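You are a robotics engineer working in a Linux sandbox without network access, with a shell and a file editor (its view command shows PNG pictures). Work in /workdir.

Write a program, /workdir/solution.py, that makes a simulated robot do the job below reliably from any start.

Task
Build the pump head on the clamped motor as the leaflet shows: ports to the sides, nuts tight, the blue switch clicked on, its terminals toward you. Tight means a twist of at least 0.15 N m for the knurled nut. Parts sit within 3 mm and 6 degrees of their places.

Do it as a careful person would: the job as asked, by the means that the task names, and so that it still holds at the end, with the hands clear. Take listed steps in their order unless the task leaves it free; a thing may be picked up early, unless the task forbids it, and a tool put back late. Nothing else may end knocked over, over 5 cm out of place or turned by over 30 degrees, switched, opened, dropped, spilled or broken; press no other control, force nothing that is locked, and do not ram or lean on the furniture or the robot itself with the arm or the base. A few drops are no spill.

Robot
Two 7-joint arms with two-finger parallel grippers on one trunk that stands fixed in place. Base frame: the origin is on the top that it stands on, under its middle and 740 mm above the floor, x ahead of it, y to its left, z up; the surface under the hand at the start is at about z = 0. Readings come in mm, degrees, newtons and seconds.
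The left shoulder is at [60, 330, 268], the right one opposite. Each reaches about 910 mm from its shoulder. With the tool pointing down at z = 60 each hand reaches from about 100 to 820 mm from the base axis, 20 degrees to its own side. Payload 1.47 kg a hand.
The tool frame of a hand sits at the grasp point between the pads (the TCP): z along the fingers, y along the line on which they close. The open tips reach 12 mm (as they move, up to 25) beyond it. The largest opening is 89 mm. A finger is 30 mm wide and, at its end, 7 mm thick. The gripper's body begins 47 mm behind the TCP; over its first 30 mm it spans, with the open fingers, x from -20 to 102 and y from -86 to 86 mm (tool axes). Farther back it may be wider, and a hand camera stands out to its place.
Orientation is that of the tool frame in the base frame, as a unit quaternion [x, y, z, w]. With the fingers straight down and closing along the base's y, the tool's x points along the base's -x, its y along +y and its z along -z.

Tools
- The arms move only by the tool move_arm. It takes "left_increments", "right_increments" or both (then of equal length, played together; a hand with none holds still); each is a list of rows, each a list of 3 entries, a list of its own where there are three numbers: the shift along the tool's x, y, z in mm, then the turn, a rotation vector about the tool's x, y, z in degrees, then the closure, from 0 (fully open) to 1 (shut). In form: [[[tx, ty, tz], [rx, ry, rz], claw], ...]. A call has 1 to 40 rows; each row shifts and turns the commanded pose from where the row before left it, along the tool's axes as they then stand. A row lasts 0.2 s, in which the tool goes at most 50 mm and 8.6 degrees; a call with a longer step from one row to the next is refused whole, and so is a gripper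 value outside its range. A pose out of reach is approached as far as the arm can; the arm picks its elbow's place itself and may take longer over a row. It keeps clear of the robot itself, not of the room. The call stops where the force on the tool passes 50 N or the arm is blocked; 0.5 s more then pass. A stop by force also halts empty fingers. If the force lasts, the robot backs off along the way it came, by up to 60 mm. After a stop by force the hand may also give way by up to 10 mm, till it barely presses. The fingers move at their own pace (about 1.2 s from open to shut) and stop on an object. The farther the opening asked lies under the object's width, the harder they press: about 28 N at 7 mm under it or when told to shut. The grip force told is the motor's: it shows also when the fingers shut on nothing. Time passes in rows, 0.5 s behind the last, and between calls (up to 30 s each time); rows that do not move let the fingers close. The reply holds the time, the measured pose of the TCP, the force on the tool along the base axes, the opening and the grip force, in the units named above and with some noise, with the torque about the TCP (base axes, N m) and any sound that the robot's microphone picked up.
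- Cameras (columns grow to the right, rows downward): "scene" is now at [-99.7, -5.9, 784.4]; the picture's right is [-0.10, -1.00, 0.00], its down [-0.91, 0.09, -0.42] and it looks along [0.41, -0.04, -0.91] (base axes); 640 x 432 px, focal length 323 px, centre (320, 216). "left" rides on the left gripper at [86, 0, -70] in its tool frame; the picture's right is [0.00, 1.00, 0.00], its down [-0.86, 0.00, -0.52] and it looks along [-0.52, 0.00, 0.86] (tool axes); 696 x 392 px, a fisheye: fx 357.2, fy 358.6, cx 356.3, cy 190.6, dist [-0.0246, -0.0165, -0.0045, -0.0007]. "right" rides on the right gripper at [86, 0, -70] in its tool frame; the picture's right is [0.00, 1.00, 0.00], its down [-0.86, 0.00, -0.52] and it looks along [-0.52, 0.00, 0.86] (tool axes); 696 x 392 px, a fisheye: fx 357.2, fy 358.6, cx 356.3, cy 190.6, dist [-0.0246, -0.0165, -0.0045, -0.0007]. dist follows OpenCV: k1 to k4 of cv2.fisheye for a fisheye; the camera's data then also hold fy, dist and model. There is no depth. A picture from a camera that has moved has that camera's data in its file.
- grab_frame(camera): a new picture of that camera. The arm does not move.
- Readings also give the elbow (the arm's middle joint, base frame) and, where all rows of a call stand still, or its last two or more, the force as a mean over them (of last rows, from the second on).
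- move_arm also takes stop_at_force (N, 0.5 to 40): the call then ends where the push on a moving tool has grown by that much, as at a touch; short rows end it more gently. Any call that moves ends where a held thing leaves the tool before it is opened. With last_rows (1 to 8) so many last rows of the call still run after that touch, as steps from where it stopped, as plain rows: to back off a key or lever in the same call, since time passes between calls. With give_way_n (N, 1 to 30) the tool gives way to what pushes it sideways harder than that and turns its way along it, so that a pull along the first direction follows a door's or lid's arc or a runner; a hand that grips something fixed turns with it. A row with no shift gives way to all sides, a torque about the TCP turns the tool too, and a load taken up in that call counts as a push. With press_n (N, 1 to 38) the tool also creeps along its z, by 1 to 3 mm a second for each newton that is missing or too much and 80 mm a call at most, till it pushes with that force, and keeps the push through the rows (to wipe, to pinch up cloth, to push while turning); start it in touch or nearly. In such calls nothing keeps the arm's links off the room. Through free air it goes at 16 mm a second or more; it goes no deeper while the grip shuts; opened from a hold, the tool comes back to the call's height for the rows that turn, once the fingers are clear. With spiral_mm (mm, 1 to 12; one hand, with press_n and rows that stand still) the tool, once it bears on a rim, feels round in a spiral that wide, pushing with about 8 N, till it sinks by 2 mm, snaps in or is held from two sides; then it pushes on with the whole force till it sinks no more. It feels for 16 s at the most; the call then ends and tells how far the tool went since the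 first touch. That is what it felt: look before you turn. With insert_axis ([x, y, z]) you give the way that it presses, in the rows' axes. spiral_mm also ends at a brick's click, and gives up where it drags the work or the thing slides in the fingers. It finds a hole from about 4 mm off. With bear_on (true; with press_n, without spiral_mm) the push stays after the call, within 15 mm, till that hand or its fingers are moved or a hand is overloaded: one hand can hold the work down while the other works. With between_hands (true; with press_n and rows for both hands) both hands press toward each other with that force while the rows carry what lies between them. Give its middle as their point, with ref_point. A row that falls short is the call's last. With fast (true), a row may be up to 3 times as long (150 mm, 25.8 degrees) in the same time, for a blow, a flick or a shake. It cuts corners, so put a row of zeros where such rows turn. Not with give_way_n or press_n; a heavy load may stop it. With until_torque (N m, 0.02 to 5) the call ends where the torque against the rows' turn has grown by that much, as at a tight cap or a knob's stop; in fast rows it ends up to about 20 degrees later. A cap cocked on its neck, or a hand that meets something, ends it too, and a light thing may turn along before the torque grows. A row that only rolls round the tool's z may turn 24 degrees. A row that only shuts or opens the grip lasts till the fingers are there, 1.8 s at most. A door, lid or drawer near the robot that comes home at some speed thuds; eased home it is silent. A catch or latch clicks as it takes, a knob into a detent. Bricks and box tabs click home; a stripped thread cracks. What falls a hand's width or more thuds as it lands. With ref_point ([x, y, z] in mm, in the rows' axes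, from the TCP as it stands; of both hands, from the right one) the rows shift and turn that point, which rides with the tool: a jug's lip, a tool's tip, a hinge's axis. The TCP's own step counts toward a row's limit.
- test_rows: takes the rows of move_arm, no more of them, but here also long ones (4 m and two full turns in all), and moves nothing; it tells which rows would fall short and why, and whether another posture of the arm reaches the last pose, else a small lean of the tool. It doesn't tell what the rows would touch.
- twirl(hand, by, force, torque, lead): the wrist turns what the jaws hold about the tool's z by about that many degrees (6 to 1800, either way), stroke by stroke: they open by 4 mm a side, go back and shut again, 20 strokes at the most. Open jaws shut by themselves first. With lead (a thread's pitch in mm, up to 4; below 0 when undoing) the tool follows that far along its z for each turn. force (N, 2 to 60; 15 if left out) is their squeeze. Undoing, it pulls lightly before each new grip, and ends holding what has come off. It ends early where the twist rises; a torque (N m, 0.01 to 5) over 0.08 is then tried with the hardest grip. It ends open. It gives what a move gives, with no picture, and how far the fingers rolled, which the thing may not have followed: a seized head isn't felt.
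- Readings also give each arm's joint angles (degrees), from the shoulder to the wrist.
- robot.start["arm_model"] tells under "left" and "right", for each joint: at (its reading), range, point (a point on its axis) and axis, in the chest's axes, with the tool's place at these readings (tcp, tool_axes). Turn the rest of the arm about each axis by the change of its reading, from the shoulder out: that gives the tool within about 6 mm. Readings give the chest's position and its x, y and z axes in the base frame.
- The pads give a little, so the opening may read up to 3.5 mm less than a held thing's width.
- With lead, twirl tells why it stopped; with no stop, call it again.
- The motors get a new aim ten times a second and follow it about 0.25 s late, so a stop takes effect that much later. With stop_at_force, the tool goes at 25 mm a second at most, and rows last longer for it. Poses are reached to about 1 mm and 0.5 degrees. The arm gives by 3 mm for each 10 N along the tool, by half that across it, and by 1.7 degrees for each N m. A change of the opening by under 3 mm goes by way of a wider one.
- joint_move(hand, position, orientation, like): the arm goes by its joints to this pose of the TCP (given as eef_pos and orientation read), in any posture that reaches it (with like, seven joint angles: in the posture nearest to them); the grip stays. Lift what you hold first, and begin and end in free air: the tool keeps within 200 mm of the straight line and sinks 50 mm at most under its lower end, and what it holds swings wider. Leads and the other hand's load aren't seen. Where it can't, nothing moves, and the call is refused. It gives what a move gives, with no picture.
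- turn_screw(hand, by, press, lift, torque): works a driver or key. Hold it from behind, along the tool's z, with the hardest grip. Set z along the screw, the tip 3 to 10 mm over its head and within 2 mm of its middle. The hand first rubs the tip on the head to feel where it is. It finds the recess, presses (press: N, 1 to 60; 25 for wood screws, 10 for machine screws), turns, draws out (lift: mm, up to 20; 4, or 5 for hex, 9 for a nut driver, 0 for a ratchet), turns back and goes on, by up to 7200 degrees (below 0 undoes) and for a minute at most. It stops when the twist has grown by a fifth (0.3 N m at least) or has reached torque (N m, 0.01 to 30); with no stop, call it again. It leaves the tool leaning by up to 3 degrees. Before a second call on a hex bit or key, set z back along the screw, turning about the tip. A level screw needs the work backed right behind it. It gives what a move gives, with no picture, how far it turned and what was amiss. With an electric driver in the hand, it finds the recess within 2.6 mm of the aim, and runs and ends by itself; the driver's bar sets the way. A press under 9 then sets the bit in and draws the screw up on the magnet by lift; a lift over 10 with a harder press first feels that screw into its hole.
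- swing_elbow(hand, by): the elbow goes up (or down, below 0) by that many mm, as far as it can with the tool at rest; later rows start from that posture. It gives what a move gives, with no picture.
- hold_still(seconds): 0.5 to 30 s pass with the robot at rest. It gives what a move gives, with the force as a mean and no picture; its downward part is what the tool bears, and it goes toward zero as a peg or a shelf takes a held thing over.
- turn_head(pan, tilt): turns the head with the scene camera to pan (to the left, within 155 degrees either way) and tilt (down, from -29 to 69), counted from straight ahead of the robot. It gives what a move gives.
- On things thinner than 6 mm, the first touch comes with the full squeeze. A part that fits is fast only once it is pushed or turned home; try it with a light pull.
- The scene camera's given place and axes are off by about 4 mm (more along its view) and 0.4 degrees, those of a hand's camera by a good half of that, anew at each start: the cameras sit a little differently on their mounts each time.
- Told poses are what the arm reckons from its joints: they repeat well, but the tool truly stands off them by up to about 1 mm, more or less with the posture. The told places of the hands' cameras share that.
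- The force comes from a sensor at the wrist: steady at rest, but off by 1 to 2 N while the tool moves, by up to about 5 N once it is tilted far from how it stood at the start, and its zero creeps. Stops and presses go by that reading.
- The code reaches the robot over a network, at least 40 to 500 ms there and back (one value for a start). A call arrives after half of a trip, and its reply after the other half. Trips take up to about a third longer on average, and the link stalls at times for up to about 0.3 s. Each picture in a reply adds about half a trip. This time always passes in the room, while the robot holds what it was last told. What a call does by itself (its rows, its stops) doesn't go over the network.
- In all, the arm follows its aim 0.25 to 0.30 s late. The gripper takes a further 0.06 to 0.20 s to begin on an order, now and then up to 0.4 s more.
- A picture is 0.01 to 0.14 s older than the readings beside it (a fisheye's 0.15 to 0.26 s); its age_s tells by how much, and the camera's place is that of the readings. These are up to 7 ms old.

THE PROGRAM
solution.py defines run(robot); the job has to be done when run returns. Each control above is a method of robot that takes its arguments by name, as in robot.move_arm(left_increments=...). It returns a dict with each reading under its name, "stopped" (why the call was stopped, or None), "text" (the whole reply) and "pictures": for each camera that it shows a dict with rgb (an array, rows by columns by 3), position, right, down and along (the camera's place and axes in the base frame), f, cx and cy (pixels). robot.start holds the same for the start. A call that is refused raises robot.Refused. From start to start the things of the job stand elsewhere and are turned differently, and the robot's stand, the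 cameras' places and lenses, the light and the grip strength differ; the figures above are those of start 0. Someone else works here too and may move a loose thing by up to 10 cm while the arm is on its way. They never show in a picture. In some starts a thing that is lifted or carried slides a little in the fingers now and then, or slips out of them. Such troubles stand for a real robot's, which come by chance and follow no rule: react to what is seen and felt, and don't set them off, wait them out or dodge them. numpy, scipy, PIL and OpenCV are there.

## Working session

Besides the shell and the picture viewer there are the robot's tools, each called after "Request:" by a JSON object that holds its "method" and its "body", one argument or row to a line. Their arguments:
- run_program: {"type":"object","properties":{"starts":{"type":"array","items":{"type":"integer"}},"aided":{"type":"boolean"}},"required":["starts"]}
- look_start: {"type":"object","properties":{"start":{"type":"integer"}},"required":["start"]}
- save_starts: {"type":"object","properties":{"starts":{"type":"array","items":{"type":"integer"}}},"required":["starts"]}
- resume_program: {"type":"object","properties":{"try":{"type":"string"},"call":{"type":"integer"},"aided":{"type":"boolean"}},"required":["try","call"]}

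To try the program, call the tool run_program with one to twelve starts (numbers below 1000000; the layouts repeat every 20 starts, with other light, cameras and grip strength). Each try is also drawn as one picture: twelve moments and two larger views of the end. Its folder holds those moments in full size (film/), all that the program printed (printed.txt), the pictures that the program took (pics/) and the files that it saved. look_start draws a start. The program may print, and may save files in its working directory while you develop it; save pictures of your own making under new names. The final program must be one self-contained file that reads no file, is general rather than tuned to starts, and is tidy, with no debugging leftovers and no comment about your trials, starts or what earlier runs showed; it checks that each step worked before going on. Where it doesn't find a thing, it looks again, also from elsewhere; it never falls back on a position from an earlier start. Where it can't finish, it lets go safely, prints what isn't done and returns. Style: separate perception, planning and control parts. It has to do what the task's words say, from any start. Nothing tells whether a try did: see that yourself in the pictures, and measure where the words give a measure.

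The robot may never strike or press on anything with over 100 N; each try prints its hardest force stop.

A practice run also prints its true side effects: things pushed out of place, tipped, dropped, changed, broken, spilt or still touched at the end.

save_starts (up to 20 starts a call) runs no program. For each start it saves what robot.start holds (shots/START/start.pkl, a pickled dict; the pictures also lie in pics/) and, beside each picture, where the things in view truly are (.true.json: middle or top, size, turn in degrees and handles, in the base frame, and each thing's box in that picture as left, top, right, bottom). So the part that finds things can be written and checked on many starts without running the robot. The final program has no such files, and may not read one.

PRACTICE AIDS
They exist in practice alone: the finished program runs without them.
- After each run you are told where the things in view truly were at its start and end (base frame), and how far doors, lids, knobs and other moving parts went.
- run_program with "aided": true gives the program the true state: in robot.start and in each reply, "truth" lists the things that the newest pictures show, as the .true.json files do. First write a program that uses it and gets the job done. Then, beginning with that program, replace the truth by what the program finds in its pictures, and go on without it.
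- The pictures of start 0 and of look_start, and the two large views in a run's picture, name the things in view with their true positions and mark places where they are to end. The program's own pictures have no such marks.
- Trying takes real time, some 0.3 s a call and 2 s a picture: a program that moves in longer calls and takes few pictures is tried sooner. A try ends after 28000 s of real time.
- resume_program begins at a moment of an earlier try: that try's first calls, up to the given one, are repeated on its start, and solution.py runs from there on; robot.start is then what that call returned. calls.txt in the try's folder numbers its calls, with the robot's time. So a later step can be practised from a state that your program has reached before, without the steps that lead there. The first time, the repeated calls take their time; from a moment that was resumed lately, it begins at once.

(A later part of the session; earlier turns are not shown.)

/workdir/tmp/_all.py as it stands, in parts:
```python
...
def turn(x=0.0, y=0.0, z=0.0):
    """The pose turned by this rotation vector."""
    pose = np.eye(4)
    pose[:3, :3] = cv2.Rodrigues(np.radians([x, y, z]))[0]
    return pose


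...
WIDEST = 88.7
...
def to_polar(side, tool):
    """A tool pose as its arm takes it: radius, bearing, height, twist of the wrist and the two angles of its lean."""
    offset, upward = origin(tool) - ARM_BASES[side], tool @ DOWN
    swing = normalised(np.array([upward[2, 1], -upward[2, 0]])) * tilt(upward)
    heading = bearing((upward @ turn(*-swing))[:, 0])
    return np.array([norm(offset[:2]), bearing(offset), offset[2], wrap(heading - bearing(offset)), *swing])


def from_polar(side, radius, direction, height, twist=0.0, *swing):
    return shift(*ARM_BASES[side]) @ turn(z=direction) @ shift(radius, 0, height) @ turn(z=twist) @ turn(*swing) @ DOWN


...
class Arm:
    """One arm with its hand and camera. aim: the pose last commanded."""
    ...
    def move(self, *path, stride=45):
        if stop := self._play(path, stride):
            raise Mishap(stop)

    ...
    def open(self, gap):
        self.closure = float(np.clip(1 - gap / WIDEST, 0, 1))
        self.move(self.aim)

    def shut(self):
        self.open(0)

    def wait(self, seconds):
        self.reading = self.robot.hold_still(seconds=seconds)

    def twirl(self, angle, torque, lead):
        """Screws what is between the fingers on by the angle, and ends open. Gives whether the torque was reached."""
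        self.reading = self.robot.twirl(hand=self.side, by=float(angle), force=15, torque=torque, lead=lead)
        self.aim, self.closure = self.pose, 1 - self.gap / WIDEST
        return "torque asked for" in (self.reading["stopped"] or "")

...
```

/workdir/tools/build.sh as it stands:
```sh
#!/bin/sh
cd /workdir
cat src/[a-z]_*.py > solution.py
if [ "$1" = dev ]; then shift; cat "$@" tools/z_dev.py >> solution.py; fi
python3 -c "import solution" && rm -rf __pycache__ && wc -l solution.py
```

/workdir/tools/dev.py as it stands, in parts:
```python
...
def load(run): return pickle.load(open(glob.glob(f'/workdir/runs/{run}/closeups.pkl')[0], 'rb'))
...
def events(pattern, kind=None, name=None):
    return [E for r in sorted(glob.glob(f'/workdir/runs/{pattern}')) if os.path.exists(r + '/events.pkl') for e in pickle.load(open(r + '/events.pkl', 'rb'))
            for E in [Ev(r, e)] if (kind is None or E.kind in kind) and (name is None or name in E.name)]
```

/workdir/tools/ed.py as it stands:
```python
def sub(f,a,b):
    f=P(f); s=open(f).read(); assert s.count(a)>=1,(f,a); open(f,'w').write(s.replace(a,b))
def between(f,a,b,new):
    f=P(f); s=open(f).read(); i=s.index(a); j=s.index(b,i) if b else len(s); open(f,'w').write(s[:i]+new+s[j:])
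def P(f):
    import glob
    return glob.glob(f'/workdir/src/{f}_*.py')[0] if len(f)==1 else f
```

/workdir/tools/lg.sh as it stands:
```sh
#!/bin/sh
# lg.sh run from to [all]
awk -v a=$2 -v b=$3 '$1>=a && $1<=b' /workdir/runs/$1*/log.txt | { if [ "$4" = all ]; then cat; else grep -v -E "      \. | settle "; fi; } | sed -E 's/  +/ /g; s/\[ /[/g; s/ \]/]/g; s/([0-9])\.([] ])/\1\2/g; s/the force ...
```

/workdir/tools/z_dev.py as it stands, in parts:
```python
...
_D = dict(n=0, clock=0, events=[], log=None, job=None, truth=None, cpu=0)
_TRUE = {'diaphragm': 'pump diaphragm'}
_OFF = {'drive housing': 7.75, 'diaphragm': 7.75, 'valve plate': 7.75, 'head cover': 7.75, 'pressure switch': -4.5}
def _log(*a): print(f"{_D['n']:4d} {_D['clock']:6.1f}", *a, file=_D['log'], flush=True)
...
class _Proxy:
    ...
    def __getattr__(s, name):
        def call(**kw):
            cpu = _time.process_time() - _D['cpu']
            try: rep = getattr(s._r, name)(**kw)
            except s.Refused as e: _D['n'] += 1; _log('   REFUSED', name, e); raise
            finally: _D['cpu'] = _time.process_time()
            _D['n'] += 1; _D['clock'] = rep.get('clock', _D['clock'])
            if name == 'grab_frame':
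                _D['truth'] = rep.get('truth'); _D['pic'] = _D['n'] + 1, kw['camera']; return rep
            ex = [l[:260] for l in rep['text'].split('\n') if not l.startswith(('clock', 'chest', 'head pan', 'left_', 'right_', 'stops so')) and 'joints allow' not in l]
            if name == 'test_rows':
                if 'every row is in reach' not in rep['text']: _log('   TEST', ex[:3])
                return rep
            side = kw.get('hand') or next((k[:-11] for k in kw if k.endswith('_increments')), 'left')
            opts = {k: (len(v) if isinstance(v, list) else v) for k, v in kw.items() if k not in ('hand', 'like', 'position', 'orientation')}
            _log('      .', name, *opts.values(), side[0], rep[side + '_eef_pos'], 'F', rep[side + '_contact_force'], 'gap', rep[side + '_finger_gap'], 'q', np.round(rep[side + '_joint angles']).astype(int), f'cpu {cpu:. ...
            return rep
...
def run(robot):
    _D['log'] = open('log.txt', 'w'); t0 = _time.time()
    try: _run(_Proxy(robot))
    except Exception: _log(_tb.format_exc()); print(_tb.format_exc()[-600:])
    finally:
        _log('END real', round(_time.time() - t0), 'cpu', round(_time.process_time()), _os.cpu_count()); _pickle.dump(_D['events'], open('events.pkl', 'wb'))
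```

```bash
cd /workdir; python3 - <<'E'
exec(open('/workdir/tools/ed.py').read())
z='/workdir/tools/z_dev.py'
sub(z,"""        def call(**kw):
            cpu =""","""        def call(**kw):
            if _time.time() - _D['t0'] > _LIMIT: raise RuntimeError('WATCHDOG')
            cpu =""")
sub(z,"_TRUE = {","_LIMIT = globals().get('_LIMIT', 3600)\n_TRUE = {")
sub(z,"t0 = _time.time()\n","t0 = _D['t0'] = _time.time()\n")
sub(z,"round(_time.process_time()), _os.cpu_count())","round(_time.process_time()), 'MB', __import__('resource').getrusage(0).ru_maxrss // 1000)")
E
grep -n "_LIMIT\|t0" tools/z_dev.py
tools/lg.sh 018_start0 355 420 all | cut -c1-230
```

```text
7:_LIMIT = globals().get('_LIMIT', 3600)
29:            if _time.time() - _D['t0'] > _LIMIT: raise RuntimeError('WATCHDOG')
88:    _D['log'] = open('log.txt', 'w'); t0 = _D['t0'] = _time.time()
92:        _log('END real', round(_time.time() - t0), 'cpu', round(_time.process_time()), 'MB', __import__('resource').getrusage(0).ru_maxrss // 1000); _pickle.dump(_D['events'], open('events.pkl', 'wb'))
 355 683.9 follow knurled nut d [0.3 -0.1 0.5] r [0.9 0.8 -0] e 0.62 c 0.87 0.73 n 91 yaw -0.2 | TRUE [-0.9 1.3 -0] yaw -88.0 tilt 0 z 0.0
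 356 688.9 . mv 17 r [235.2, -0.5, 226.3] F [0.5, 0.8, -0.1] gap 19.1 
 357 691.0 . mv 6 5 r [235.1, -0.9, 211.5] F [1.0, 1.0, 0.1] gap 19.1 
 358 692.1 . mv 1 r [235.2, -0.8, 211.8] F [0.7, 1.2, 0.2] gap 19.1 
 359 692.1 follow knurled nut d [-1 0.1 -0.4] r [0.3 -1.3 0] e 0.59 c 0.86 0.83 n 88 yaw 73.4 | TRUE [-0.5 0 -1.5] yaw -15.0 tilt 0 z 174.0
 359 692.1 stack d [-0.4 0.2 0.7] r [0 0 0.3] e 0.55
 360 694.5 . mv 2 r [236.5, 0.3, 211.7] F [0.4, 1.1, 0.1] gap 19.1 
 361 695.8 . mv 2 r [236.6, -0.5, 210.4] F [0.4, 1.1, 0.0] gap 19.1 
 361 695.8 settle [-0.3 -0.3 -0.4] [0.2 -0.1 0.4]
 362 697.8 . mv 6 5 r [236.5, -0.2, 203.6] F [0.7, 0.6, 0.7] gap 19.1 row 6: TOUCH
 363 715.3 . mv 10 8 2 r [236.2, -0.4, 202.0] F [5.0, -1.7, 5.1] gap 19.1 the right tool went since the first touch: [-0.2, -0.2, -1.8]
 363 715.3 lower True left 3.7
 364 724.6 . twirl 228.47217120239895 15 0.25 0.8 r [231.1, 0.8, 198.6] F [0.8, 0.6, 0.3] gap 29.6 fingers rolled: 228.0 strokes: 2
 365 730.9 . mv 27 r [235.4, -0.9, 198.0] F [0.5, 0.9, 0.6] gap 29.6 
 366 740.6 . twirl 220.0 15 0.25 0.8 r [234.7, 0.7, 198.0] F [0.6, 0.7, -0.1] gap 30.9 fingers rolled: 220.0 strokes: 2
 367 746.9 . mv 27 r [234.5, -0.8, 197.9] F [0.6, 0.4, 0.2] gap 30.9 
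 368 756.2 . twirl 220.0 15 0.25 0.8 r [234.9, -0.4, 197.5] F [0.3, 0.1, 0.3] gap 30.9 fingers rolled: 220.0 strokes: 2
 369 762.5 . mv 27 r [235.9, 0.4, 198.7] F [0.3, 0.3, 0.0] gap 30.9 
 370 772.2 . twirl 220.0 15 0.25 0.8 r [234.7, 0.2, 197.8] F [0.0, 0.4, 0.1] gap 29.6 fingers rolled: 220.0 strokes: 2
 371 778.5 . mv 27 r [235.5, -0.2, 199.4] F [0.6, 0.7, -0.1] gap 29.6 
 372 788.5 . twirl 220.0 15 0.25 0.8 r [234.5, 0.3, 198.9] F [-0.1, 0.2, 0.1] gap 30.9 fingers rolled: 220.0 strokes: 2
 373 794.8 . mv 27 r [234.8, -0.6, 197.9] F [0.1, 0.5, 0.2] gap 30.9 
 374 804.5 . twirl 220.0 15 0.25 0.8 r [235.0, 0.2, 197.6] F [0.5, 0.5, 0.2] gap 30.9 fingers rolled: 220.0 strokes: 2
 375 810.8 . mv 27 r [235.6, -0.7, 198.6] F [0.3, 0.8, 0.2] gap 30.9 
 376 820.5 . twirl 220.0 15 0.25 0.8 r [234.6, 0.4, 198.1] F [0.2, 0.7, -0.4] gap 29.6 fingers rolled: 220.0 strokes: 2
 377 826.8 . mv 27 r [235.6, -0.3, 198.2] F [0.3, 0.3, 0.1] gap 29.6 
 378 836.5 . twirl 220.0 15 0.25 0.8 r [234.7, 0.3, 197.7] F [0.4, -0.3, 0.0] gap 30.9 fingers rolled: 220.0 strokes: 2
 379 842.8 . mv 27 r [235.3, -0.5, 199.1] F [0.6, 0.4, -0.2] gap 30.9 
 380 852.5 . twirl 220.0 15 0.25 0.8 r [234.5, 0.3, 198.6] F [0.3, 0.6, -0.1] gap 30.9 fingers rolled: 220.0 strokes: 2
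 381 858.8 . mv 27 r [235.5, -0.5, 198.3] F [0.4, 0.4, 0.1] gap 30.9 
 382 868.5 . twirl 220.0 15 0.25 0.8 r [234.7, 0.4, 197.8] F [-0.2, 0.4, -0.1] gap 29.6 fingers rolled: 220.0 strokes: 2
 383 874.8 . mv 27 r [235.2, -0.5, 199.4] F [0.4, 0.2, -0.2] gap 29.6 
 384 894.4 . twirl 220.0 15 0.25 0.8 r [235.3, -0.4, 198.4] F [0.4, 0.9, -0.3] gap 30.9 fingers rolled: 220.0 strokes: 3
 385 900.7 . mv 27 r [235.4, -0.2, 198.8] F [0.3, 0.4, 0.1] gap 30.9 
 386 920.9 . twirl 220.0 15 0.25 0.8 r [236.2, -0.5, 198.6] F [-0.1, 0.5, -0.1] gap 30.9 fingers rolled: 220.0 strokes: 3
 387 927.2 . mv 27 r [235.7, -0.5, 198.5] F [0.5, 1.1, -0.3] gap 30.9 
 388 939.9 . twirl 220.0 15 0.25 0.8 r [235.0, -0.2, 197.5] F [0.2, 0.6, -0.2] gap 30.9 fingers rolled: 220.0 strokes: 2
 389 946.2 . mv 27 r [234.6, 0.0, 198.9] F [0.3, 1.0, -0.4] gap 30.9 
 390 958.3 . twirl 220.0 15 0.25 0.8 r [235.1, -0.2, 198.0] F [0.2, 1.2, -0.6] gap 30.9 fingers rolled: 220.0 strokes: 2
 391 964.6 . mv 27 r [235.4, -0.8, 198.5] F [0.2, 1.1, -0.1] gap 30.9 
 392 975.8 . twirl 220.0 15 0.25 0.8 r [234.8, 0.2, 197.4] F [0.0, 1.4, -0.5] gap 30.9 fingers rolled: 220.0 strokes: 2
 393 982.0 . mv 27 r [235.1, -0.6, 198.9] F [0.1, 1.1, -0.4] gap 30.9 
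 394 993.0 . twirl 220.0 15 0.25 0.8 r [234.8, -0.1, 197.9] F [0.0, 1.1, -0.2] gap 30.0 fingers rolled: 220.0 strokes: 2
 395 999.2 . mv 27 r [235.9, 0.2, 198.4] F [0.0, 0.9, -0.3] gap 30.0 
 396 1009.9 . twirl 220.0 15 0.25 0.8 r [235.0, 0.2, 197.6] F [0.1, 1.0, -0.1] gap 30.0 fingers rolled: 220.0 strokes: 2
 397 1016.2 . mv 27 r [235.7, -0.6, 199.1] F [0.1, 1.0, -0.4] gap 30.0 
 398 1027.7 . twirl 220.0 15 0.25 0.8 r [234.5, 0.4, 198.4] F [0.0, 0.8, -0.3] gap 30.0 fingers rolled: 220.0 strokes: 2
 399 1034.0 . mv 27 r [235.0, -0.1, 198.5] F [-0.3, 1.0, -0.2] gap 30.0 
 400 1044.9 . twirl 220.0 15 0.25 0.8 r [234.8, -0.1, 197.9] F [0.0, 1.3, -0.8] gap 30.0 fingers rolled: 220.0 strokes: 2
 401 1051.2 . mv 27 r [235.7, 0.0, 198.3] F [-0.3, 0.5, -0.8] gap 30.0 
 402 1062.7 . twirl 220.0 15 0.25 0.8 r [235.2, -0.0, 197.6] F [-0.3, 1.1, -0.5] gap 30.0 fingers rolled: 220.0 strokes: 2
 403 1069.0 . mv 27 r [234.6, 0.0, 198.7] F [0.0, 0.7, -0.3] gap 30.0 
 404 1070.6 . mv 1 r [235.1, 0.1, 198.9] F [-0.1, 0.8, -0.5] gap 34.0 
 405 1072.5 . mv 5 r [235.4, -0.5, 263.7] F [-0.1, 0.8, -0.7] gap 34.0 
 405 1072.5 MISHAP it doesn't get tight
 406 1075.3 . hold_still 2 l [332.4, 429.6, 320.3] F [0.0, -0.5, -0.4] gap 75.2 
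 407 1082.0 . mv 29 r [332.4, -428.8, 321.4] F [0.1, 1.0, -0.4] gap 34.0 
 408 1083.1 . joint_move r [332.5, -428.8, 320.0] F [-0.2, 0.9, -0.5] gap 34.0 
 410 1084.6 . mv 1 r [332.5, -428.8, 320.1] F [-0.1, 0.7, -0.3] gap 34.0 
 411 1086.5 . mv 1 r [332.5, -428.8, 320.0] F [0.1, 1.0, -0.5] gap 88.8 
 412 1091.2 . mv 19 r [271.9, -40.2, 161.3] F [-0.3, 0.8, -0.6] gap 88.8 
 413 1092.3 . mv 1 r [272.1, -40.4, 161.3] F [-0.3, 1.1, -0.7] gap 88.8 
 416 1105.0 . mv 35 r [116.3, -10.9, 221.0] F [-0.1, 0.8, -0.7] gap 88.8 
 417 1106.0 . mv 1 r [116.3, -10.9, 221.0] F [0.1, 0.8, -0.6] gap 88.8 
 418 1106.0 stack d [0.2 0 0.4] r [0 0 0.1] e 0.60
 418 1106.0 on_seat knurled nut d [0 -0.2 -0] r [-1.3 -0.1 0] e 0.46 c 0.85 | TRUE [-0.7 0.8 -0.5] yaw -47.0 tilt 0 z 161.0
 418 1106.0 found knurled nut [235.7 -1.2 161] yaw -0.1 tilt 1.3 | TRUE [-0.7 1 -0.5] yaw -47.0 tilt 0 z 161.0
 420 1106.0 PLAN knurled nut [235.7 -1 171.5] tilt 1 right mount w 19.5 [374 62 197 118 1 0] > [373 62 197 118 -0 -0]
```

```bash
cd /workdir; cat src/a_geometry.py | head -40; sed -n 1,350p src/b_shapes.py | cut -c1-140
```

```text
"""Builds the pump head on the clamped motor, in the order of the leaflet.

Sections: geometry, shapes, perception, planning, control, the job.
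Lengths are in mm and angles in degrees. A pose is a 4 x 4 matrix, in the base frame unless said otherwise.
"""
from dataclasses import dataclass, replace
from functools import cache, cached_property
from itertools import chain, islice, product

import cv2
import numpy as np
from numpy.linalg import inv, norm
from scipy.spatial.transform import Rotation


# ======================================================================================================
# Geometry
# ======================================================================================================

def shift(x=0.0, y=0.0, z=0.0):
    pose = np.eye(4)
    pose[:3, 3] = x, y, z
    return pose


def turn(x=0.0, y=0.0, z=0.0):
    """The pose turned by this rotation vector."""
    pose = np.eye(4)
    pose[:3, :3] = cv2.Rodrigues(np.radians([x, y, z]))[0]
    return pose


def rotation_vector(pose):
    return Rotation.from_matrix(pose[:3, :3]).as_rotvec(degrees=True)


def origin(pose):
    return pose[:3, 3]


# ======================================================================================================
# Shapes
# ======================================================================================================

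AIR, STEEL, BLACK, PALE, BRASS, RED, MAROON, GREEN, BLUE, CARD = range(10)
THIRDS = (0, 120, 240)
STUD_CIRCLE = 35.0
STUD_TOP = 169.5


@dataclass
class Block:
    """A box, or a cylinder about its z, with its middle at the pose."""
    pose: np.ndarray
    half: tuple
    round: bool
    colour: int

    def placed(self, pose):
        return Block(pose @ self.pose, self.half, self.round, self.colour)

    def edges(self, step):
        """Rows of (point, tangent, normal of one face, normal of the other face).

        On a cylinder's side, which has an edge only where the sight grazes it, the second normal is zero.
        """
        axes, rows = np.eye(3), []

        def along(half):
            count = int(np.ceil(2 * half / step))
            return half * ((2 * np.arange(count) + 1) / count - 1)

        if self.round:
            radius, _, height = self.half
            for angle in np.linspace(0, 360, max(12, int(2 * np.pi * radius / step)), endpoint=False):
                out, tangent, up = turn(z=angle)[:3, :3].T
                rows += [(radius * out + end * height * up, tangent, out, end * up) for end in (1, -1)]
            for angle in range(0, 360, 8):
                out, _, up = turn(z=angle)[:3, :3].T
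                rows += [(radius * out + z * up, up, out, 0 * up) for z in along(height)]
        else:
            for i, s, t in product(range(3), (1, -1), (1, -1)):
                one, other = s * axes[i - 1], t * axes[i - 2]
                rows += [((one + other) * self.half + d * axes[i], axes[i], one, other) for d in along(self.half[i])]
        rows = np.array(rows) @ self.pose[:3, :3].T
        rows[:, 0] += origin(self.pose)
        return rows


def disc(colour, radius, low, high, x=0.0, y=0.0):
    return Block(shift(x, y, (low + high) / 2), (radius, radius, (high - low) / 2), True, colour)


def box(colour, length, width, low, high, x=0.0, y=0.0):
    return Block(shift(x, y, (low + high) / 2), (length / 2, width / 2, (high - low) / 2), False, colour)


def thrice(*blocks):
    return [block.placed(turn(z=angle)) for block in blocks for angle in THIRDS]


def trefoil(colour, low, high, pierced=True):
    """The outline that all layers of the head share: a disc with three ears."""
    return [disc(colour, 27, low, high)] + thrice(
        box(colour, 11, 15, low, high, STUD_CIRCLE - 5.5), disc(colour, 7.5, low, high, STUD_CIRCLE),
        disc(AIR if pierced else colour, 3.05, low, high, STUD_CIRCLE))


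class Shape:
    """Blocks laid over each other; where they overlap the later one counts, so a block of AIR is a hole."""

    def __init__(self, blocks, step):
        self.blocks, self.step = blocks, step
        self.to_block = inv(np.array([block.pose for block in blocks]))
        self.half = np.array([block.half for block in blocks])
        self.round = np.array([block.round for block in blocks])
        self.colours = np.array([block.colour for block in blocks])

    def _in_blocks(self, points):
        flat = np.asarray(points) @ self.to_block[:, :3, :3].reshape(-1, 3).T
        return flat.reshape(*flat.shape[:-1], len(self.blocks), 3) + self.to_block[:, :3, 3]

    def _distances(self, points):
        local = self._in_blocks(points)
        beyond = abs(local) - self.half
        radial = np.hypot(local[..., 0], local[..., 1]) - self.half[:, 0]
        beyond[..., 0] = np.where(self.round, radial, beyond[..., 0])
        beyond[..., self.round, 1] = -1e6
        return norm(np.maximum(beyond, 0), axis=-1) + np.minimum(beyond.max(-1), 0)

    def _topmost(self, inside):
        return np.where(inside.any(-1), self.colours[::-1][inside[..., ::-1].argmax(-1)], AIR)

    def distance(self, points):
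        """How far the points are from the shape, with its holes taken as filled."""
        return self._distances(points)[..., self.colours != AIR].min(-1)

    def colour_at(self, points):
        return self._topmost(self._distances(points) < 0)

    def first_hit(self, eye, points):
        """The colour that each sight line from the eye meets first on its way to a point, or AIR."""
        start = self._in_blocks(eye)
        way = self._in_blocks(points) - start + 1e-9
        one, other = (-self.half - start) / way, (self.half - start) / way
        enter, leave = np.minimum(one, other).max(-1), np.maximum(one, other).min(-1)
        square = (way[..., :2] ** 2).sum(-1)
        nearest = -(way[..., :2] * start[:, :2]).sum(-1) / square
        chord = np.sqrt(np.maximum(nearest ** 2 - ((start[:, :2] ** 2).sum(-1) - self.half[:, 0] ** 2) / square, 0))
        enter = np.where(self.round, np.maximum(enter, nearest - chord), enter).clip(0, None)
        leave = np.where(self.round, np.minimum(leave, nearest + chord), leave).clip(None, 1)
        met = enter < leave
        stops = np.sort(np.where(np.hstack([met, met]), np.hstack([enter, leave]), 2), axis=1)
        stops = stops[:, :2 * met.sum(1).max(initial=1), None] + 1e-7
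        colours = self._topmost((enter[:, None] < stops) & (stops < leave[:, None]))
        return colours[np.arange(len(colours)), (colours != AIR).argmax(1)]

    @cached_property
    def edges(self):
        """The blocks' edges that lie on the surface and part two faces or two colours."""
        rows = np.vstack([block.edges(self.step) for block in self.blocks])
        point, _, one, other = rows.transpose(1, 0, 2)
        corners = np.array([one + other, one - other, -one - other, other - one])
        a, b, c, d = around = self.colour_at(point + 0.2 * corners)
        smooth = ((a == b) & (c == d)) | ((a == d) & (b == c))
        side = ~other.any(axis=1)
        keep = np.where(side, (a == AIR) & (c != AIR), (around == AIR).any(0) & ~smooth)
        outward = normalised((corners * (around == AIR)[..., None]).sum(0))
        return point[keep], rows[keep, 1], outward[keep], side[keep]

    @cached_property
    def hull(self):
        """Some points of the surface that reach farthest out, all round."""
        points = self.edges[0]
        return points[np.unique((points @ grid(*[span(3, 1)] * 3).T).argmax(0))]

    @cached_property
    def middle(self):
        return np.array([0, 0, (self.hull[:, 2].min() + self.hull[:, 2].max()) / 2])

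    @cached_property
    def radius(self):
        return norm(self.hull - self.middle, axis=1).max()

    def cover(self, radii):
        """How much of each circle round its axis the shape covers, seen from above."""
        points = np.array([transform(turn(z=angle), np.outer(radii, [1, 0, 0])) for angle in range(0, 360, 11)])
        return (self.first_hit(np.array([0, 0, 1e4]), points.reshape(-1, 3)) != AIR).reshape(-1, len(radii)).mean(0)


@dataclass(eq=False)
class Thing:
    shape: Shape
    pose: np.ndarray

    @cached_property
    def middle(self):
        return transform(self.pose, self.shape.middle)

    @cached_property
    def hull(self):
        return transform(self.pose, self.shape.hull)

    @property
    def foot(self):
        """The point under the middle, on the level on which it lies."""
        return np.array([*self.middle[:2], self.hull[:, 2].min()])

    @property
    def upright(self):
        return tilt(self.pose) < 10

    def moved(self, motion):
        return Thing(self.shape, motion @ self.pose)

    def distance(self, points):
        return self.shape.distance(transform(inv(self.pose), points))

    def first_hit(self, eye, points):
        local = inv(self.pose)
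        return self.shape.first_hit(transform(local, eye), transform(local, points))

    def turned_like(self, other):
        """The same part, its frame turned as near to the other's as its symmetry allows."""
        relative = inv(self.pose) @ other.pose
        angle = bearing([relative[0, 0] + relative[1, 1], relative[1, 0] - relative[0, 1]])
        left_over = wrap(angle, self.shape.period) if self.shape.period else 0
        return Thing(self.shape, self.pose @ turn(z=angle - left_over))

    def matches(self, other, distance, angle):
        return (norm(self.middle - other.middle) < distance
                and angle_between(self.turned_like(other).pose, other.pose) < angle)


@dataclass
class Pinch:
    """Two opposite flanks of a part. The pose lies between them, its y across.

    patch: how far the flanks reach along the pose's x and z.
    """
    pose: np.ndarray
    width: float
    patch: tuple


def across(width, low, high, angle=90, off_axis=0.0, length=0.0):
    pose = turn(z=angle) @ shift(off_axis, 0, (low + high) / 2) @ turn(z=-90)
    return Pinch(pose, width, (length / 2, (high - low) / 2))


def end_to_end(height, radius):
    return Pinch(shift(z=height / 2) @ turn(x=90), height, (radius, radius))


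class Part(Shape):
    """A part of the pump. Its frame is under its middle, and is turned like the motor's once it is in place.

    tints: the colours to look for; seats: where it belongs, in the motor's frame;
    period: the turn after which it looks the same (0: round); rests: rotation vectors of the other ways it may lie;
    pinches: how it is held to be built in; handles: further pinches, to move it on the table;
    tip: the fingertips' height on it; asides: how far the fingers' middle may stand beside the pinch;
    entry: the height over the seat at which it begins to be guided;
    loose_at: the height over the seat at which the fingers meet the part below, so that it is let go there.
    """

    def __init__(self, name, tints, blocks, *, step, seats, period, rests, pinches, handles, tip, asides, entry,
                 loose_at=0):
        super().__init__(blocks, step)
        self.name, self.tints, self.seats, self.period = name, tints, seats, period
        self.rests = [turn(*vector) for vector in [(0, 0, 0), *rests]]
        self.symmetries = [turn(z=angle) for angle in range(0, 360, period or 15)]
        self.pinches, self.handles, self.tip, self.asides, self.entry = pinches, handles, tip, asides, entry
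        self.loose_at = loose_at


OVER, SIDE, ON_RIM = (180, 0, 0), (0, 90, 0), (0, -90, 0)


def layer(name, colour, blocks, seat, *, rim, tip, rests, period=120):
    ears = range(0, period, 120)
    return Part(name, [colour], blocks, step=2.5, seats=[shift(z=seat)], period=period, rests=rests,
                pinches=[across(69.5, *rim, angle, 7.75) for angle in ears],
                handles=[across(54, *rim, angle + 90) for angle in ears],
                tip=tip, asides=(0, 7, -7), entry=STUD_TOP - seat - rim[0], loose_at=max(0, rim[0] - tip + 2))


CAM = Part(
    "cam bearing", [STEEL, BRASS],
    [disc(STEEL, 14.75, 0, 12), disc(BLACK, 13.2, 11.5, 12), disc(STEEL, 11.3, 11.5, 12), disc(BRASS, 9.85, 0, 12),
     disc(AIR, 4.3, 0, 12, 0, 2.4), box(BRASS, 2, 7, 0, 12, -4, 2.4)],
    step=1, seats=[shift(0, -2.4, 106)], period=360, rests=[OVER, SIDE],
    pinches=[across(30, 0, 12, angle) for angle in (30, 90, 150)],
    handles=[end_to_end(12, 9), *(across(30, 0, 12, angle) for angle in range(0, 180, 15) if angle % 60 != 30)],
    tip=3, asides=(8, -8), entry=11.5)
HOUSING = layer(
    "drive housing", STEEL, trefoil(STEEL, 0, 24) + [disc(AIR, 23.3, 0, 24)],
    104, rim=(0, 24), tip=8, rests=[ON_RIM])
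DIAPHRAGM = layer(
    "diaphragm", RED, trefoil(RED, 9, 12) + thrice(disc(PALE, 7.5, 0, 9, -13), disc(MAROON, 9.5, 11, 12, -13)),
    119, rim=(9, 12), tip=5, rests=[OVER])
PLATE = layer(
    "valve plate", PALE, trefoil(PALE, 0, 12) + thrice(disc(AIR, 7.45, 4, 12, -15), disc(AIR, 3.4, 0, 4, -15)),
    131, rim=(0, 12), tip=3, rests=[OVER, ON_RIM])
VALVE = Part(
    "check valve", [GREEN],
    [disc(GREEN, 5.8, 0, 1.8), disc(BLACK, 4, 0, 1), disc(GREEN, 7, 1.8, 18), disc(BLACK, 7, 4.6, 6.3),
     disc(PALE, 4.9, 16, 17.2), disc(AIR, 4.9, 17.2, 18)],
    step=1.5, seats=[turn(z=angle) @ shift(-15, 0, 135) for angle in THIRDS], period=0, rests=[OVER, SIDE],
    pinches=[across(14, 1.8, 18)], handles=[end_to_end(18, 4)], tip=10.5, asides=(4, -4), entry=8)
COVER = layer(
    "head cover", BLACK,
    [block.placed(shift(z=10) @ turn(x=90)) for block in (disc(BRASS, 3.8, -48, 48), disc(BLACK, 6, -33, 33))]
    + trefoil(BLACK, 0, 18) + [disc(AIR, 23.3, 0, 12), box(BLACK, 24, 30, 18, 24), box(AIR, 14.8, 21, 18, 24)],
    143, rim=(0, 18), tip=4, period=360,
    rests=[OVER] + [rotation_vector(turn(*ON_RIM) @ turn(z=angle)) for angle in THIRDS])
NUT = Part(
    "knurled nut", [BRASS],
    [disc(BRASS, 6, 0, 1.5), disc(BRASS, 5, 1.5, 9), disc(BRASS, 9.5, 9, 21), disc(AIR, 2.7, 0, 21)],
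    step=1.5, seats=[turn(z=angle) @ shift(STUD_CIRCLE, 0, 161) for angle in THIRDS], period=0,
    rests=[OVER, SIDE, (0, 67, 0)], pinches=[across(19.5, 9, 21)], handles=[end_to_end(21, 5)],
    tip=11, asides=(0,), entry=8.5)
SWITCH = Part(
    "pressure switch", [BLUE],
    [box(PALE, 14, 20, 0, 6), box(BLUE, 25.7, 33.7, 6, 25.2), disc(STEEL, 3.7, 25.2, 28),
     box(BRASS, 9.2, 6.3, 14.7, 15.5, -17.4, 8), box(BRASS, 9.2, 6.3, 14.7, 15.5, -17.4, -8)],
    step=2, seats=[shift(z=161)], period=360, rests=[OVER, SIDE, (90, 0, 0), (-90, 0, 0), (0, -130, 0), (0, -45, 0)],
    pinches=[across(34, 7, 25, length=22)], handles=[end_to_end(28, 3)], tip=10, asides=(10, -10), entry=6)
LEAFLET_ORDER = (CAM, HOUSING, DIAPHRAGM, PLATE, VALVE, COVER, NUT, SWITCH)
STEPS = [(part, seat) for part in LEAFLET_ORDER for seat in part.seats]

MOTOR = Shape(
    [box(STEEL, 99.6, 129.6, 0, 8), disc(STEEL, 37, 8, 28), box(STEEL, 22, 18, 8, 28, 0, -43), disc(STEEL, 27, 28, 96)]
    + trefoil(BLACK, 96, 104, pierced=False) + thrice(disc(STEEL, 2.5, 104, STUD_TOP, STUD_CIRCLE))
    + [disc(STEEL, 8, 104, 106), disc(STEEL, 4, 106, 117.5), box(AIR, 2, 8, 106, 117.5, -3.6)], step=3)
LEAFLET = Shape([box(PALE, 1, 420, 0, 304).placed(turn(y=30))], step=12)
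CARTONS = (Shape([box(CARD, 110, 160, 0, 80)], step=8), Shape([box(CARD, 90, 130, 0, 60)], step=8))
BACK_WALL = Shape([box(PALE, 100, 2000, -100, 1200, 530)], step=500)

ARM_BASES = {"left": np.array([60.0, 330, 0]), "right": np.array([60.0, -330, 0])}
ARM_FOOT = Shape([disc(PALE, 65, 0, 10), disc(PALE, 48, 10, 300), box(PALE, 60, 40, 0, 50, -70)], step=20)
PARKED_ARM = Shape([disc(PALE, 105, 190, 700), box(PALE, 400, 140, 290, 700, 200)], step=50)
MAST = Shape([disc(STEEL, 46, 0, 50), disc(BLACK, 32, 50, 90), box(BLACK, 184, 60, 86, 111, -19),
              disc(BLACK, 17, 0, 650).placed(shift(z=100) @ turn(y=-12))], step=20)
ROBOT_STAND = [Thing(MAST, shift()), *(Thing(ARM_FOOT, shift(*base)) for base in ARM_BASES.values())]
SHOULDER_HEIGHT, UPPER_ARM, FOREARM, WRIST_OFFSET, HAND_LENGTH = 268, 298, 351, 76, 247
WIDEST = 88.7
CAMERA_IN_TOOL = shift(85.7, 0, -70.1) @ turn(y=-31.17) @ turn(z=90)


def tip_reach(gap):
    """How far the fingertips stand beyond the TCP at this opening."""
    return np.sqrt(55 ** 2 - ((gap - 18) / 2) ** 2) - 29.8


def finger_shape(gap):
    """The fingers as far as the hand's own camera sees them."""
    tip = tip_reach(gap)
    finger = box(BLACK, 32, 11, tip - 50, tip + 1, 0, gap / 2 + 5), box(BLACK, 36, 40, -75, tip - 37, 0, gap / 2 + 20)
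    return Shape([block.placed(turn(z=angle)) for block in finger for angle in (0, 180)], step=20)


@cache
def hand_spheres(gap):
    """The hand as rows of (x, y, z, radius) in the tool's frame."""
    tip, pad = tip_reach(gap), gap / 2
    finger = np.vstack([
        grid(span(11.5, 4.6), [pad + 3.5], tip - np.arange(3.5, 45, 6), [3.5]),
        grid([-14, 14], [pad + 1, pad + 6], [tip - 1], [1]),
        grid([-5, 5], [pad + 8], tip - np.array([17, 25, 33]), [4]),
        *(grid([-12, 0, 12], [pad + out], [tip - back], [8]) for out, back in ((11, 46), (19, 54), (27, 62), (33, 75))),
        [(0, 25, -102, 30), (0, 15, -130, 38)]])
    middle = [(0, 0, -72, 20), (*origin(CAMERA_IN_TOOL), 23), (62, 0, -92, 12), (0, 0, -170, 46), (0, 0, -215, 48)]
    return np.vstack([finger, finger * [1, -1, 1, 1], middle])


def arm_spheres(side, tool, gap, held=None):
    """The hand, what it holds (in the tool's frame) and the forearm as rows of (x, y, z, radius)."""
    hand = hand_spheres(gap)
    if held:
        hand = np.vstack([hand, np.pad(held.hull, ((0, 0), (0, 1)))])
    base, axis, flange = ARM_BASES[side], tool[:3, 2], transform(tool, [0, 0, -HAND_LENGTH])
    wrist = flange + WRIST_OFFSET * normalised(np.cross(axis, np.cross(base - flange, axis)))
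    to_shoulder = base + [0, 0, SHOULDER_HEIGHT] - wrist
    cosine = min(1, (FOREARM ** 2 + to_shoulder @ to_shoulder - UPPER_ARM ** 2) / (2 * FOREARM * norm(to_shoulder)))
    upward = np.cross(to_shoulder, np.cross([0, 0, 1], to_shoulder))
    to_elbow = cosine * normalised(to_shoulder) + np.sqrt(1 - cosine ** 2) * normalised(upward)
    forearm = [(*(wrist + length * to_elbow), 50) for length in (0, 60, 120, 180)]
    return np.vstack([np.column_stack([transform(tool, hand[:, :3]), hand[:, 3]]), forearm])
```

```bash
cd /workdir; ls runs/018_start0 runs/018_start0/film; sed -n 360,366p runs/018_start0/calls.txt | cut -c1-200; python3 - <<'E'
import pickle
ev=pickle.load(open('/workdir/runs/018_start0/events.pkl','rb'))
for t in ev[-1]['truth']:
    if 'nut' in t['name'] or 'switch' in t['name']: print(t)
E
grep -h "twirl" runs/018_start6/log.txt | sed -E 's/ q \[[^]]*\]//' | cut -c1-220 | head -40; free -m
```

```text
runs/018_start0:
calls.txt
events.pkl
film
film.png
log.txt
pics
printed.txt
solution.py

runs/018_start0/film:
00_0s.png
01_73s.png
02_122s.png
03_293s.png
04_571s.png
05_901s.png
06_1125s.png
07_1554s.png
08_2149s.png
09_2795s.png
10_3118s.png
11_3511s.png
360 694.5 s move_arm
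361 695.8 s move_arm
362 697.8 s move_arm
363 715.3 s move_arm
364 724.6 s twirl
365 730.9 s move_arm
366 740.6 s twirl
{'name': 'knurled nut', 'centre': [182.0, 30.0, 171.0], 'size': [20.0, 20.0, 21.0], 'yaw': -152.0, 'tilt': 0, 'foot_top_z': [161.0, 182.0]}
{'name': 'knurled nut', 'centre': [183.0, -30.0, 171.0], 'size': [20.0, 20.0, 21.0], 'yaw': 21.0, 'tilt': 0, 'foot_top_z': [161.0, 182.0]}
{'name': 'knurled nut', 'centre': [235.0, 0.0, 171.0], 'size': [20.0, 20.0, 21.0], 'yaw': -144.0, 'tilt': 0, 'foot_top_z': [161.0, 182.0]}
{'name': 'pressure switch', 'centre': [195.0, 0.0, 174.0], 'size': [34.0, 35.0, 26.0], 'yaw': -90.0, 'tilt': 0, 'foot_top_z': [161.0, 187.0]}
 381  624.1       . twirl 221.0002794461118 15 0.25 0.8 r [334.5, 51.2, 193.3] F [0.2, -0.2, 0.0] gap 30.5  fingers rolled: 221.0 strokes: 2
 383  639.4       . twirl 220.0 15 0.25 0.8 r [334.8, 50.3, 196.6] F [0.1, -0.3, -0.3] gap 30.7  fingers rolled: 220.0 strokes: 2
 385  654.8       . twirl 220.0 15 0.25 0.8 r [335.0, 49.8, 197.8] F [0.0, -0.1, -0.3] gap 29.5  fingers rolled: 220.0 strokes: 2
 387  670.1       . twirl 220.0 15 0.25 0.8 r [334.3, 50.7, 197.0] F [0.1, -0.2, -0.3] gap 29.5  fingers rolled: 220.0 strokes: 2
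 389  685.4       . twirl 220.0 15 0.25 0.8 r [334.3, 51.2, 196.5] F [0.1, -0.1, -0.3] gap 30.7  fingers rolled: 220.0 strokes: 2
 391  700.3       . twirl 220.0 15 0.25 0.8 r [334.4, 50.9, 197.6] F [0.0, -0.1, -0.3] gap 30.7  fingers rolled: 220.0 strokes: 2
 393  715.3       . twirl 220.0 15 0.25 0.8 r [334.4, 50.6, 197.0] F [0.1, 0.0, -0.3] gap 29.5  fingers rolled: 220.0 strokes: 2
 395  730.6       . twirl 220.0 15 0.25 0.8 r [334.5, 50.5, 197.0] F [0.1, 0.0, -0.3] gap 30.7  fingers rolled: 220.0 strokes: 2
 397  746.0       . twirl 220.0 15 0.25 0.8 r [334.5, 50.6, 196.2] F [-0.1, -0.1, -0.3] gap 30.7  fingers rolled: 220.0 strokes: 2
 399  760.9       . twirl 220.0 15 0.25 0.8 r [334.8, 50.7, 197.0] F [0.2, 0.0, -0.3] gap 30.0  fingers rolled: 220.0 strokes: 2
 401  779.5       . twirl 220.0 15 0.25 0.8 r [334.9, 50.7, 196.7] F [-0.1, 0.0, -0.3] gap 29.5  fingers rolled: 220.0 strokes: 2
 403  798.4       . twirl 220.0 15 0.25 0.8 r [335.3, 49.9, 197.3] F [0.3, 0.0, -0.4] gap 29.5  fingers rolled: 220.0 strokes: 2
 405  822.3       . twirl 220.0 15 0.25 0.8 r [334.6, 50.2, 196.7] F [0.1, 0.0, -0.3] gap 29.5  fingers rolled: 220.0 strokes: 3
 407  846.5       . twirl 220.0 15 0.25 0.8 r [335.6, 49.4, 197.2] F [-0.1, 0.2, -0.2] gap 29.5  fingers rolled: 220.0 strokes: 3
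 409  871.9       . twirl 220.0 15 0.25 0.8 r [335.4, 50.2, 196.5] F [-0.1, 0.2, -0.4] gap 30.5  fingers rolled: 220.0 strokes: 3
 411  890.2       . twirl 220.0 15 0.25 0.8 r [334.5, 50.4, 197.5] F [0.0, 0.3, -0.4] gap 30.7  fingers rolled: 220.0 strokes: 2
 413  914.6       . twirl 220.0 15 0.25 0.8 r [335.0, 49.9, 196.5] F [0.0, 0.1, -0.5] gap 30.7  fingers rolled: 220.0 strokes: 3
 415  932.3       . twirl 220.0 15 0.25 0.8 r [334.8, 50.0, 197.3] F [0.1, 0.1, -0.3] gap 30.7  fingers rolled: 220.0 strokes: 2
 417  956.1       . twirl 220.0 15 0.25 0.8 r [335.9, 49.6, 197.5] F [0.1, 0.2, -0.3] gap 30.7  fingers rolled: 220.0 strokes: 3
 419  972.1       . twirl 220.0 15 0.25 0.8 r [335.0, 49.8, 197.1] F [0.1, 0.1, -0.4] gap 30.7  fingers rolled: 220.0 strokes: 2
 457 1068.7       . twirl 155.48648205066362 15 0.25 0.8 l [334.4, 49.8, 193.5] F [0.3, -0.4, 0.9] gap 29.5  fingers rolled: 156.0 strokes: 2
 459 1092.6       . twirl 220.0 15 0.25 0.8 l [335.3, 50.3, 197.2] F [0.1, -0.4, 0.7] gap 30.0  fingers rolled: 220.0 strokes: 3
 461 1117.2       . twirl 220.0 15 0.25 0.8 l [335.5, 50.7, 198.4] F [0.2, -0.4, 0.7] gap 29.5  fingers rolled: 220.0 strokes: 3
 463 1140.8       . twirl 220.0 15 0.25 0.8 l [335.7, 50.0, 197.5] F [0.4, -0.2, 0.9] gap 29.5  fingers rolled: 220.0 strokes: 3
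 465 1161.4       . twirl 220.0 15 0.25 0.8 l [335.4, 50.6, 197.5] F [0.2, -0.1, 0.9] gap 30.7  fingers rolled: 48.0 strokes: 2 stopped: the twist at the wrist rose to the torque asked for
 493 1226.0       . twirl 212.3851564715162 15 0.25 0.8 r [280.8, 81.2, 193.7] F [-0.2, -0.3, 0.1] gap 29.5  fingers rolled: 212.0 strokes: 2
 495 1241.3       . twirl 220.0 15 0.25 0.8 r [281.5, 81.5, 197.0] F [-0.2, -0.3, 0.0] gap 29.5  fingers rolled: 220.0 strokes: 2
 497 1256.6       . twirl 220.0 15 0.25 0.8 r [282.2, 80.7, 196.3] F [0.0, -0.4, -0.1] gap 30.7  fingers rolled: 220.0 strokes: 2
 499 1271.6       . twirl 220.0 15 0.25 0.8 r [282.1, 80.7, 196.8] F [0.0, -0.3, -0.1] gap 29.5  fingers rolled: 220.0 strokes: 2
 501 1287.0       . twirl 220.0 15 0.25 0.8 r [281.7, 80.9, 196.5] F [-0.1, -0.3, 0.1] gap 30.7  fingers rolled: 220.0 strokes: 2
 503 1302.3       . twirl 220.0 15 0.25 0.8 r [281.7, 81.1, 196.8] F [-0.2, -0.2, 0.0] gap 30.7  fingers rolled: 220.0 strokes: 2
 505 1317.5       . twirl 220.0 15 0.25 0.8 r [281.7, 81.0, 196.6] F [-0.4, -0.4, 0.0] gap 29.5  fingers rolled: 220.0 strokes: 2
 507 1332.8       . twirl 220.0 15 0.25 0.8 r [282.4, 80.6, 195.8] F [-0.2, -0.2, 0.1] gap 30.7  fingers rolled: 220.0 strokes: 2
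 509 1348.0       . twirl 220.0 15 0.25 0.8 r [281.7, 80.8, 197.3] F [-0.3, -0.2, 0.1] gap 30.7  fingers rolled: 220.0 strokes: 2
 511 1372.6       . twirl 220.0 15 0.25 0.8 r [282.1, 80.7, 195.6] F [-0.3, -0.1, 0.0] gap 30.0  fingers rolled: 220.0 strokes: 3
 513 1397.6       . twirl 220.0 15 0.25 0.8 r [282.0, 80.7, 196.6] F [-0.3, 0.0, 0.2] gap 30.7  fingers rolled: 220.0 strokes: 3
 515 1421.7       . twirl 220.0 15 0.25 0.8 r [283.8, 79.8, 196.2] F [-0.2, 0.0, 0.2] gap 30.7  fingers rolled: 220.0 strokes: 3
 517 1438.8       . twirl 220.0 15 0.25 0.8 r [282.1, 80.4, 196.7] F [-0.3, 0.0, 0.0] gap 30.7  fingers rolled: 220.0 strokes: 2
 519 1463.9       . twirl 220.0 15 0.25 0.8 r [282.6, 80.0, 196.1] F [-0.3, 0.0, 0.0] gap 30.7  fingers rolled: 220.0 strokes: 3
 521 1481.0       . twirl 220.0 15 0.25 0.8 r [282.7, 80.5, 196.7] F [-0.4, 0.0, 0.1] gap 30.7  fingers rolled: 220.0 strokes: 2
               total        used        free      shared  buff/cache   available
Mem:            3987         342        3522          13         343        3644
Swap:              0           0           0
```

```bash
cd /workdir; cat > exp/n1.py <<'E'


_LIMIT = 900
def dev_main(robot):
    _D['job'] = type('J', (), {'bench': type('B', (), {'built': []})})
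    arm = Arm(robot, 'right'); arm.closure = 1.0
    def tell(tag):
        r = arm.reading
        t = [t for t in robot.grab_frame(camera='right')['truth'] if 'nut' in t['name'] and t['centre'][2] > 100]
        _log('X', tag, 'twist %.0f' % to_polar('right', arm.pose)[3], r['right_eef_pos'], 'F', r['right_contact_force'], 'T', r['right_ft_torque'], 'grip', r['right_grasp_force'], r['right_finger_gap'], t and (t[0]['foot_top_z'][0], t[0]['yaw'], t[0]['tilt']), (r['stopped'] or '')[:70], [l for l in r['text'].split('\n') if 'heard' in l or 'torque' in l and 'ft_' not in l and 'stopped' not in l])
    def roll(angle, step, **o):
        n = int(abs(angle) / step) + 1
        arm.reading = robot.move_arm(right_increments=[[[0, 0, 0], [0, 0, angle / n], arm.closure]] * n, **o)
        arm.aim = arm.pose if arm.reading['stopped'] or o else arm.aim @ turn(z=angle)
        return arm.reading['stopped']
    tell('start')
    place = to_polar('right', arm.pose)[:3]
    def regrip(z):
        arm.open(28)
        twists = np.linspace(to_polar('right', arm.aim)[3], 110, 4)
        arm.move(*(from_polar('right', *place[:2], z, t) for t in twists[1:]))
        arm.shut()
    for k in range(16):
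        st = roll(220, 20, press_n=2, until_torque=0.1)
        tell(f'stroke{k}')
        regrip(198.5)
        if st: break
    tell('shut')
    for tq in (0.13, 0.16, 0.19, 0.22, 0.25, 0.3):
        st = roll(120, 5, until_torque=tq); tell(f'tq{tq}')
        arm.wait(1); tell(' held')
        regrip(198.5); tell(' shut')
    for f, tq in ((60, 0.2), (60, 0.25), (60, 0.3), (60, 0.4)):
        arm.reading = robot.twirl(hand='right', by=100.0, force=f, torque=tq, lead=0.8); arm.aim = arm.pose; arm.closure = 1 - arm.gap / WIDEST
        tell(f'twirl {f} {tq}')
        regrip(198.5)
E
tools/build.sh dev exp/n1.py
```

```text
1782 solution.py
```

Request:
{"method": "resume_program", "body": {
  "try": "018_start0",
  "call": 362,
  "aided": true
}}

```text
start 0: the program ran to its end; ended at 902 s after 85 calls; force stops 0; side effects: ph nut3 is still touched; picture: runs/019_start0/film.png
truly, at the start (base frame, mm): cam bearing middle [101.0, -18.0, 6.0], turned 143.0 degrees; drive housing middle [204.0, 135.0, 12.0], turned -158.0 degrees; pump diaphragm middle [173.0, 268.0, 6.0], turned -128.0 degrees; valve plate middle [310.0, 276.0, 6.0], turned 47.0 degrees; check valve middle [302.0, -425.0, 9.0], turned 67.0 degrees; check valve middle [225.0, -105.0, 9.0], turned 86.0 degrees; check valve middle [317.0, -191.0, 9.0], turned -58.0 degrees; head cover middle [200.0, -203.0, 12.0], turned -49.0 degrees; knurled nut middle [397.0, -333.0, 11.0], turned -174.0 degrees; knurled nut middle [237.0, -356.0, 11.0], turned -78.0 degrees; knurled nut middle [428.0, -249.0, 11.0], turned -178.0 degrees; pressure switch middle [332.0, 74.0, 13.0], turned 25.0 degrees; leaflet middle [512.0, 3.0, 133.0], turned -98.0 degrees
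truly, at the end (base frame, mm): cam bearing middle [200.0, -2.0, 112.0], turned -87.0 degrees; drive housing middle [196.0, -7.0, 116.0], turned 150.0 degrees; pump diaphragm middle [208.0, 0.0, 125.0], turned -90.0 degrees; valve plate middle [196.0, 7.0, 137.0], turned 30.0 degrees; check valve middle [208.0, 13.0, 144.0], turned 160.0 degrees; check valve middle [186.0, 0.0, 144.0], turned 98.0 degrees; check valve middle [208.0, -13.0, 144.0], turned -4.0 degrees; head cover middle [208.0, 0.0, 155.0], turned -89.0 degrees; knurled nut middle [397.0, -333.0, 11.0], turned -174.0 degrees; knurled nut middle [237.0, -356.0, 11.0], turned -78.0 degrees; knurled nut middle [235.0, 0.0, 174.0], turned 165.0 degrees; pressure switch middle [332.0, 74.0, 13.0], turned 25.0 degrees; leaflet middle [512.0, 3.0, 133.0], turned -98.0 degrees; diaphragms carton middle [590.0, 480.0, 40.0], turned -87.0 degrees
```

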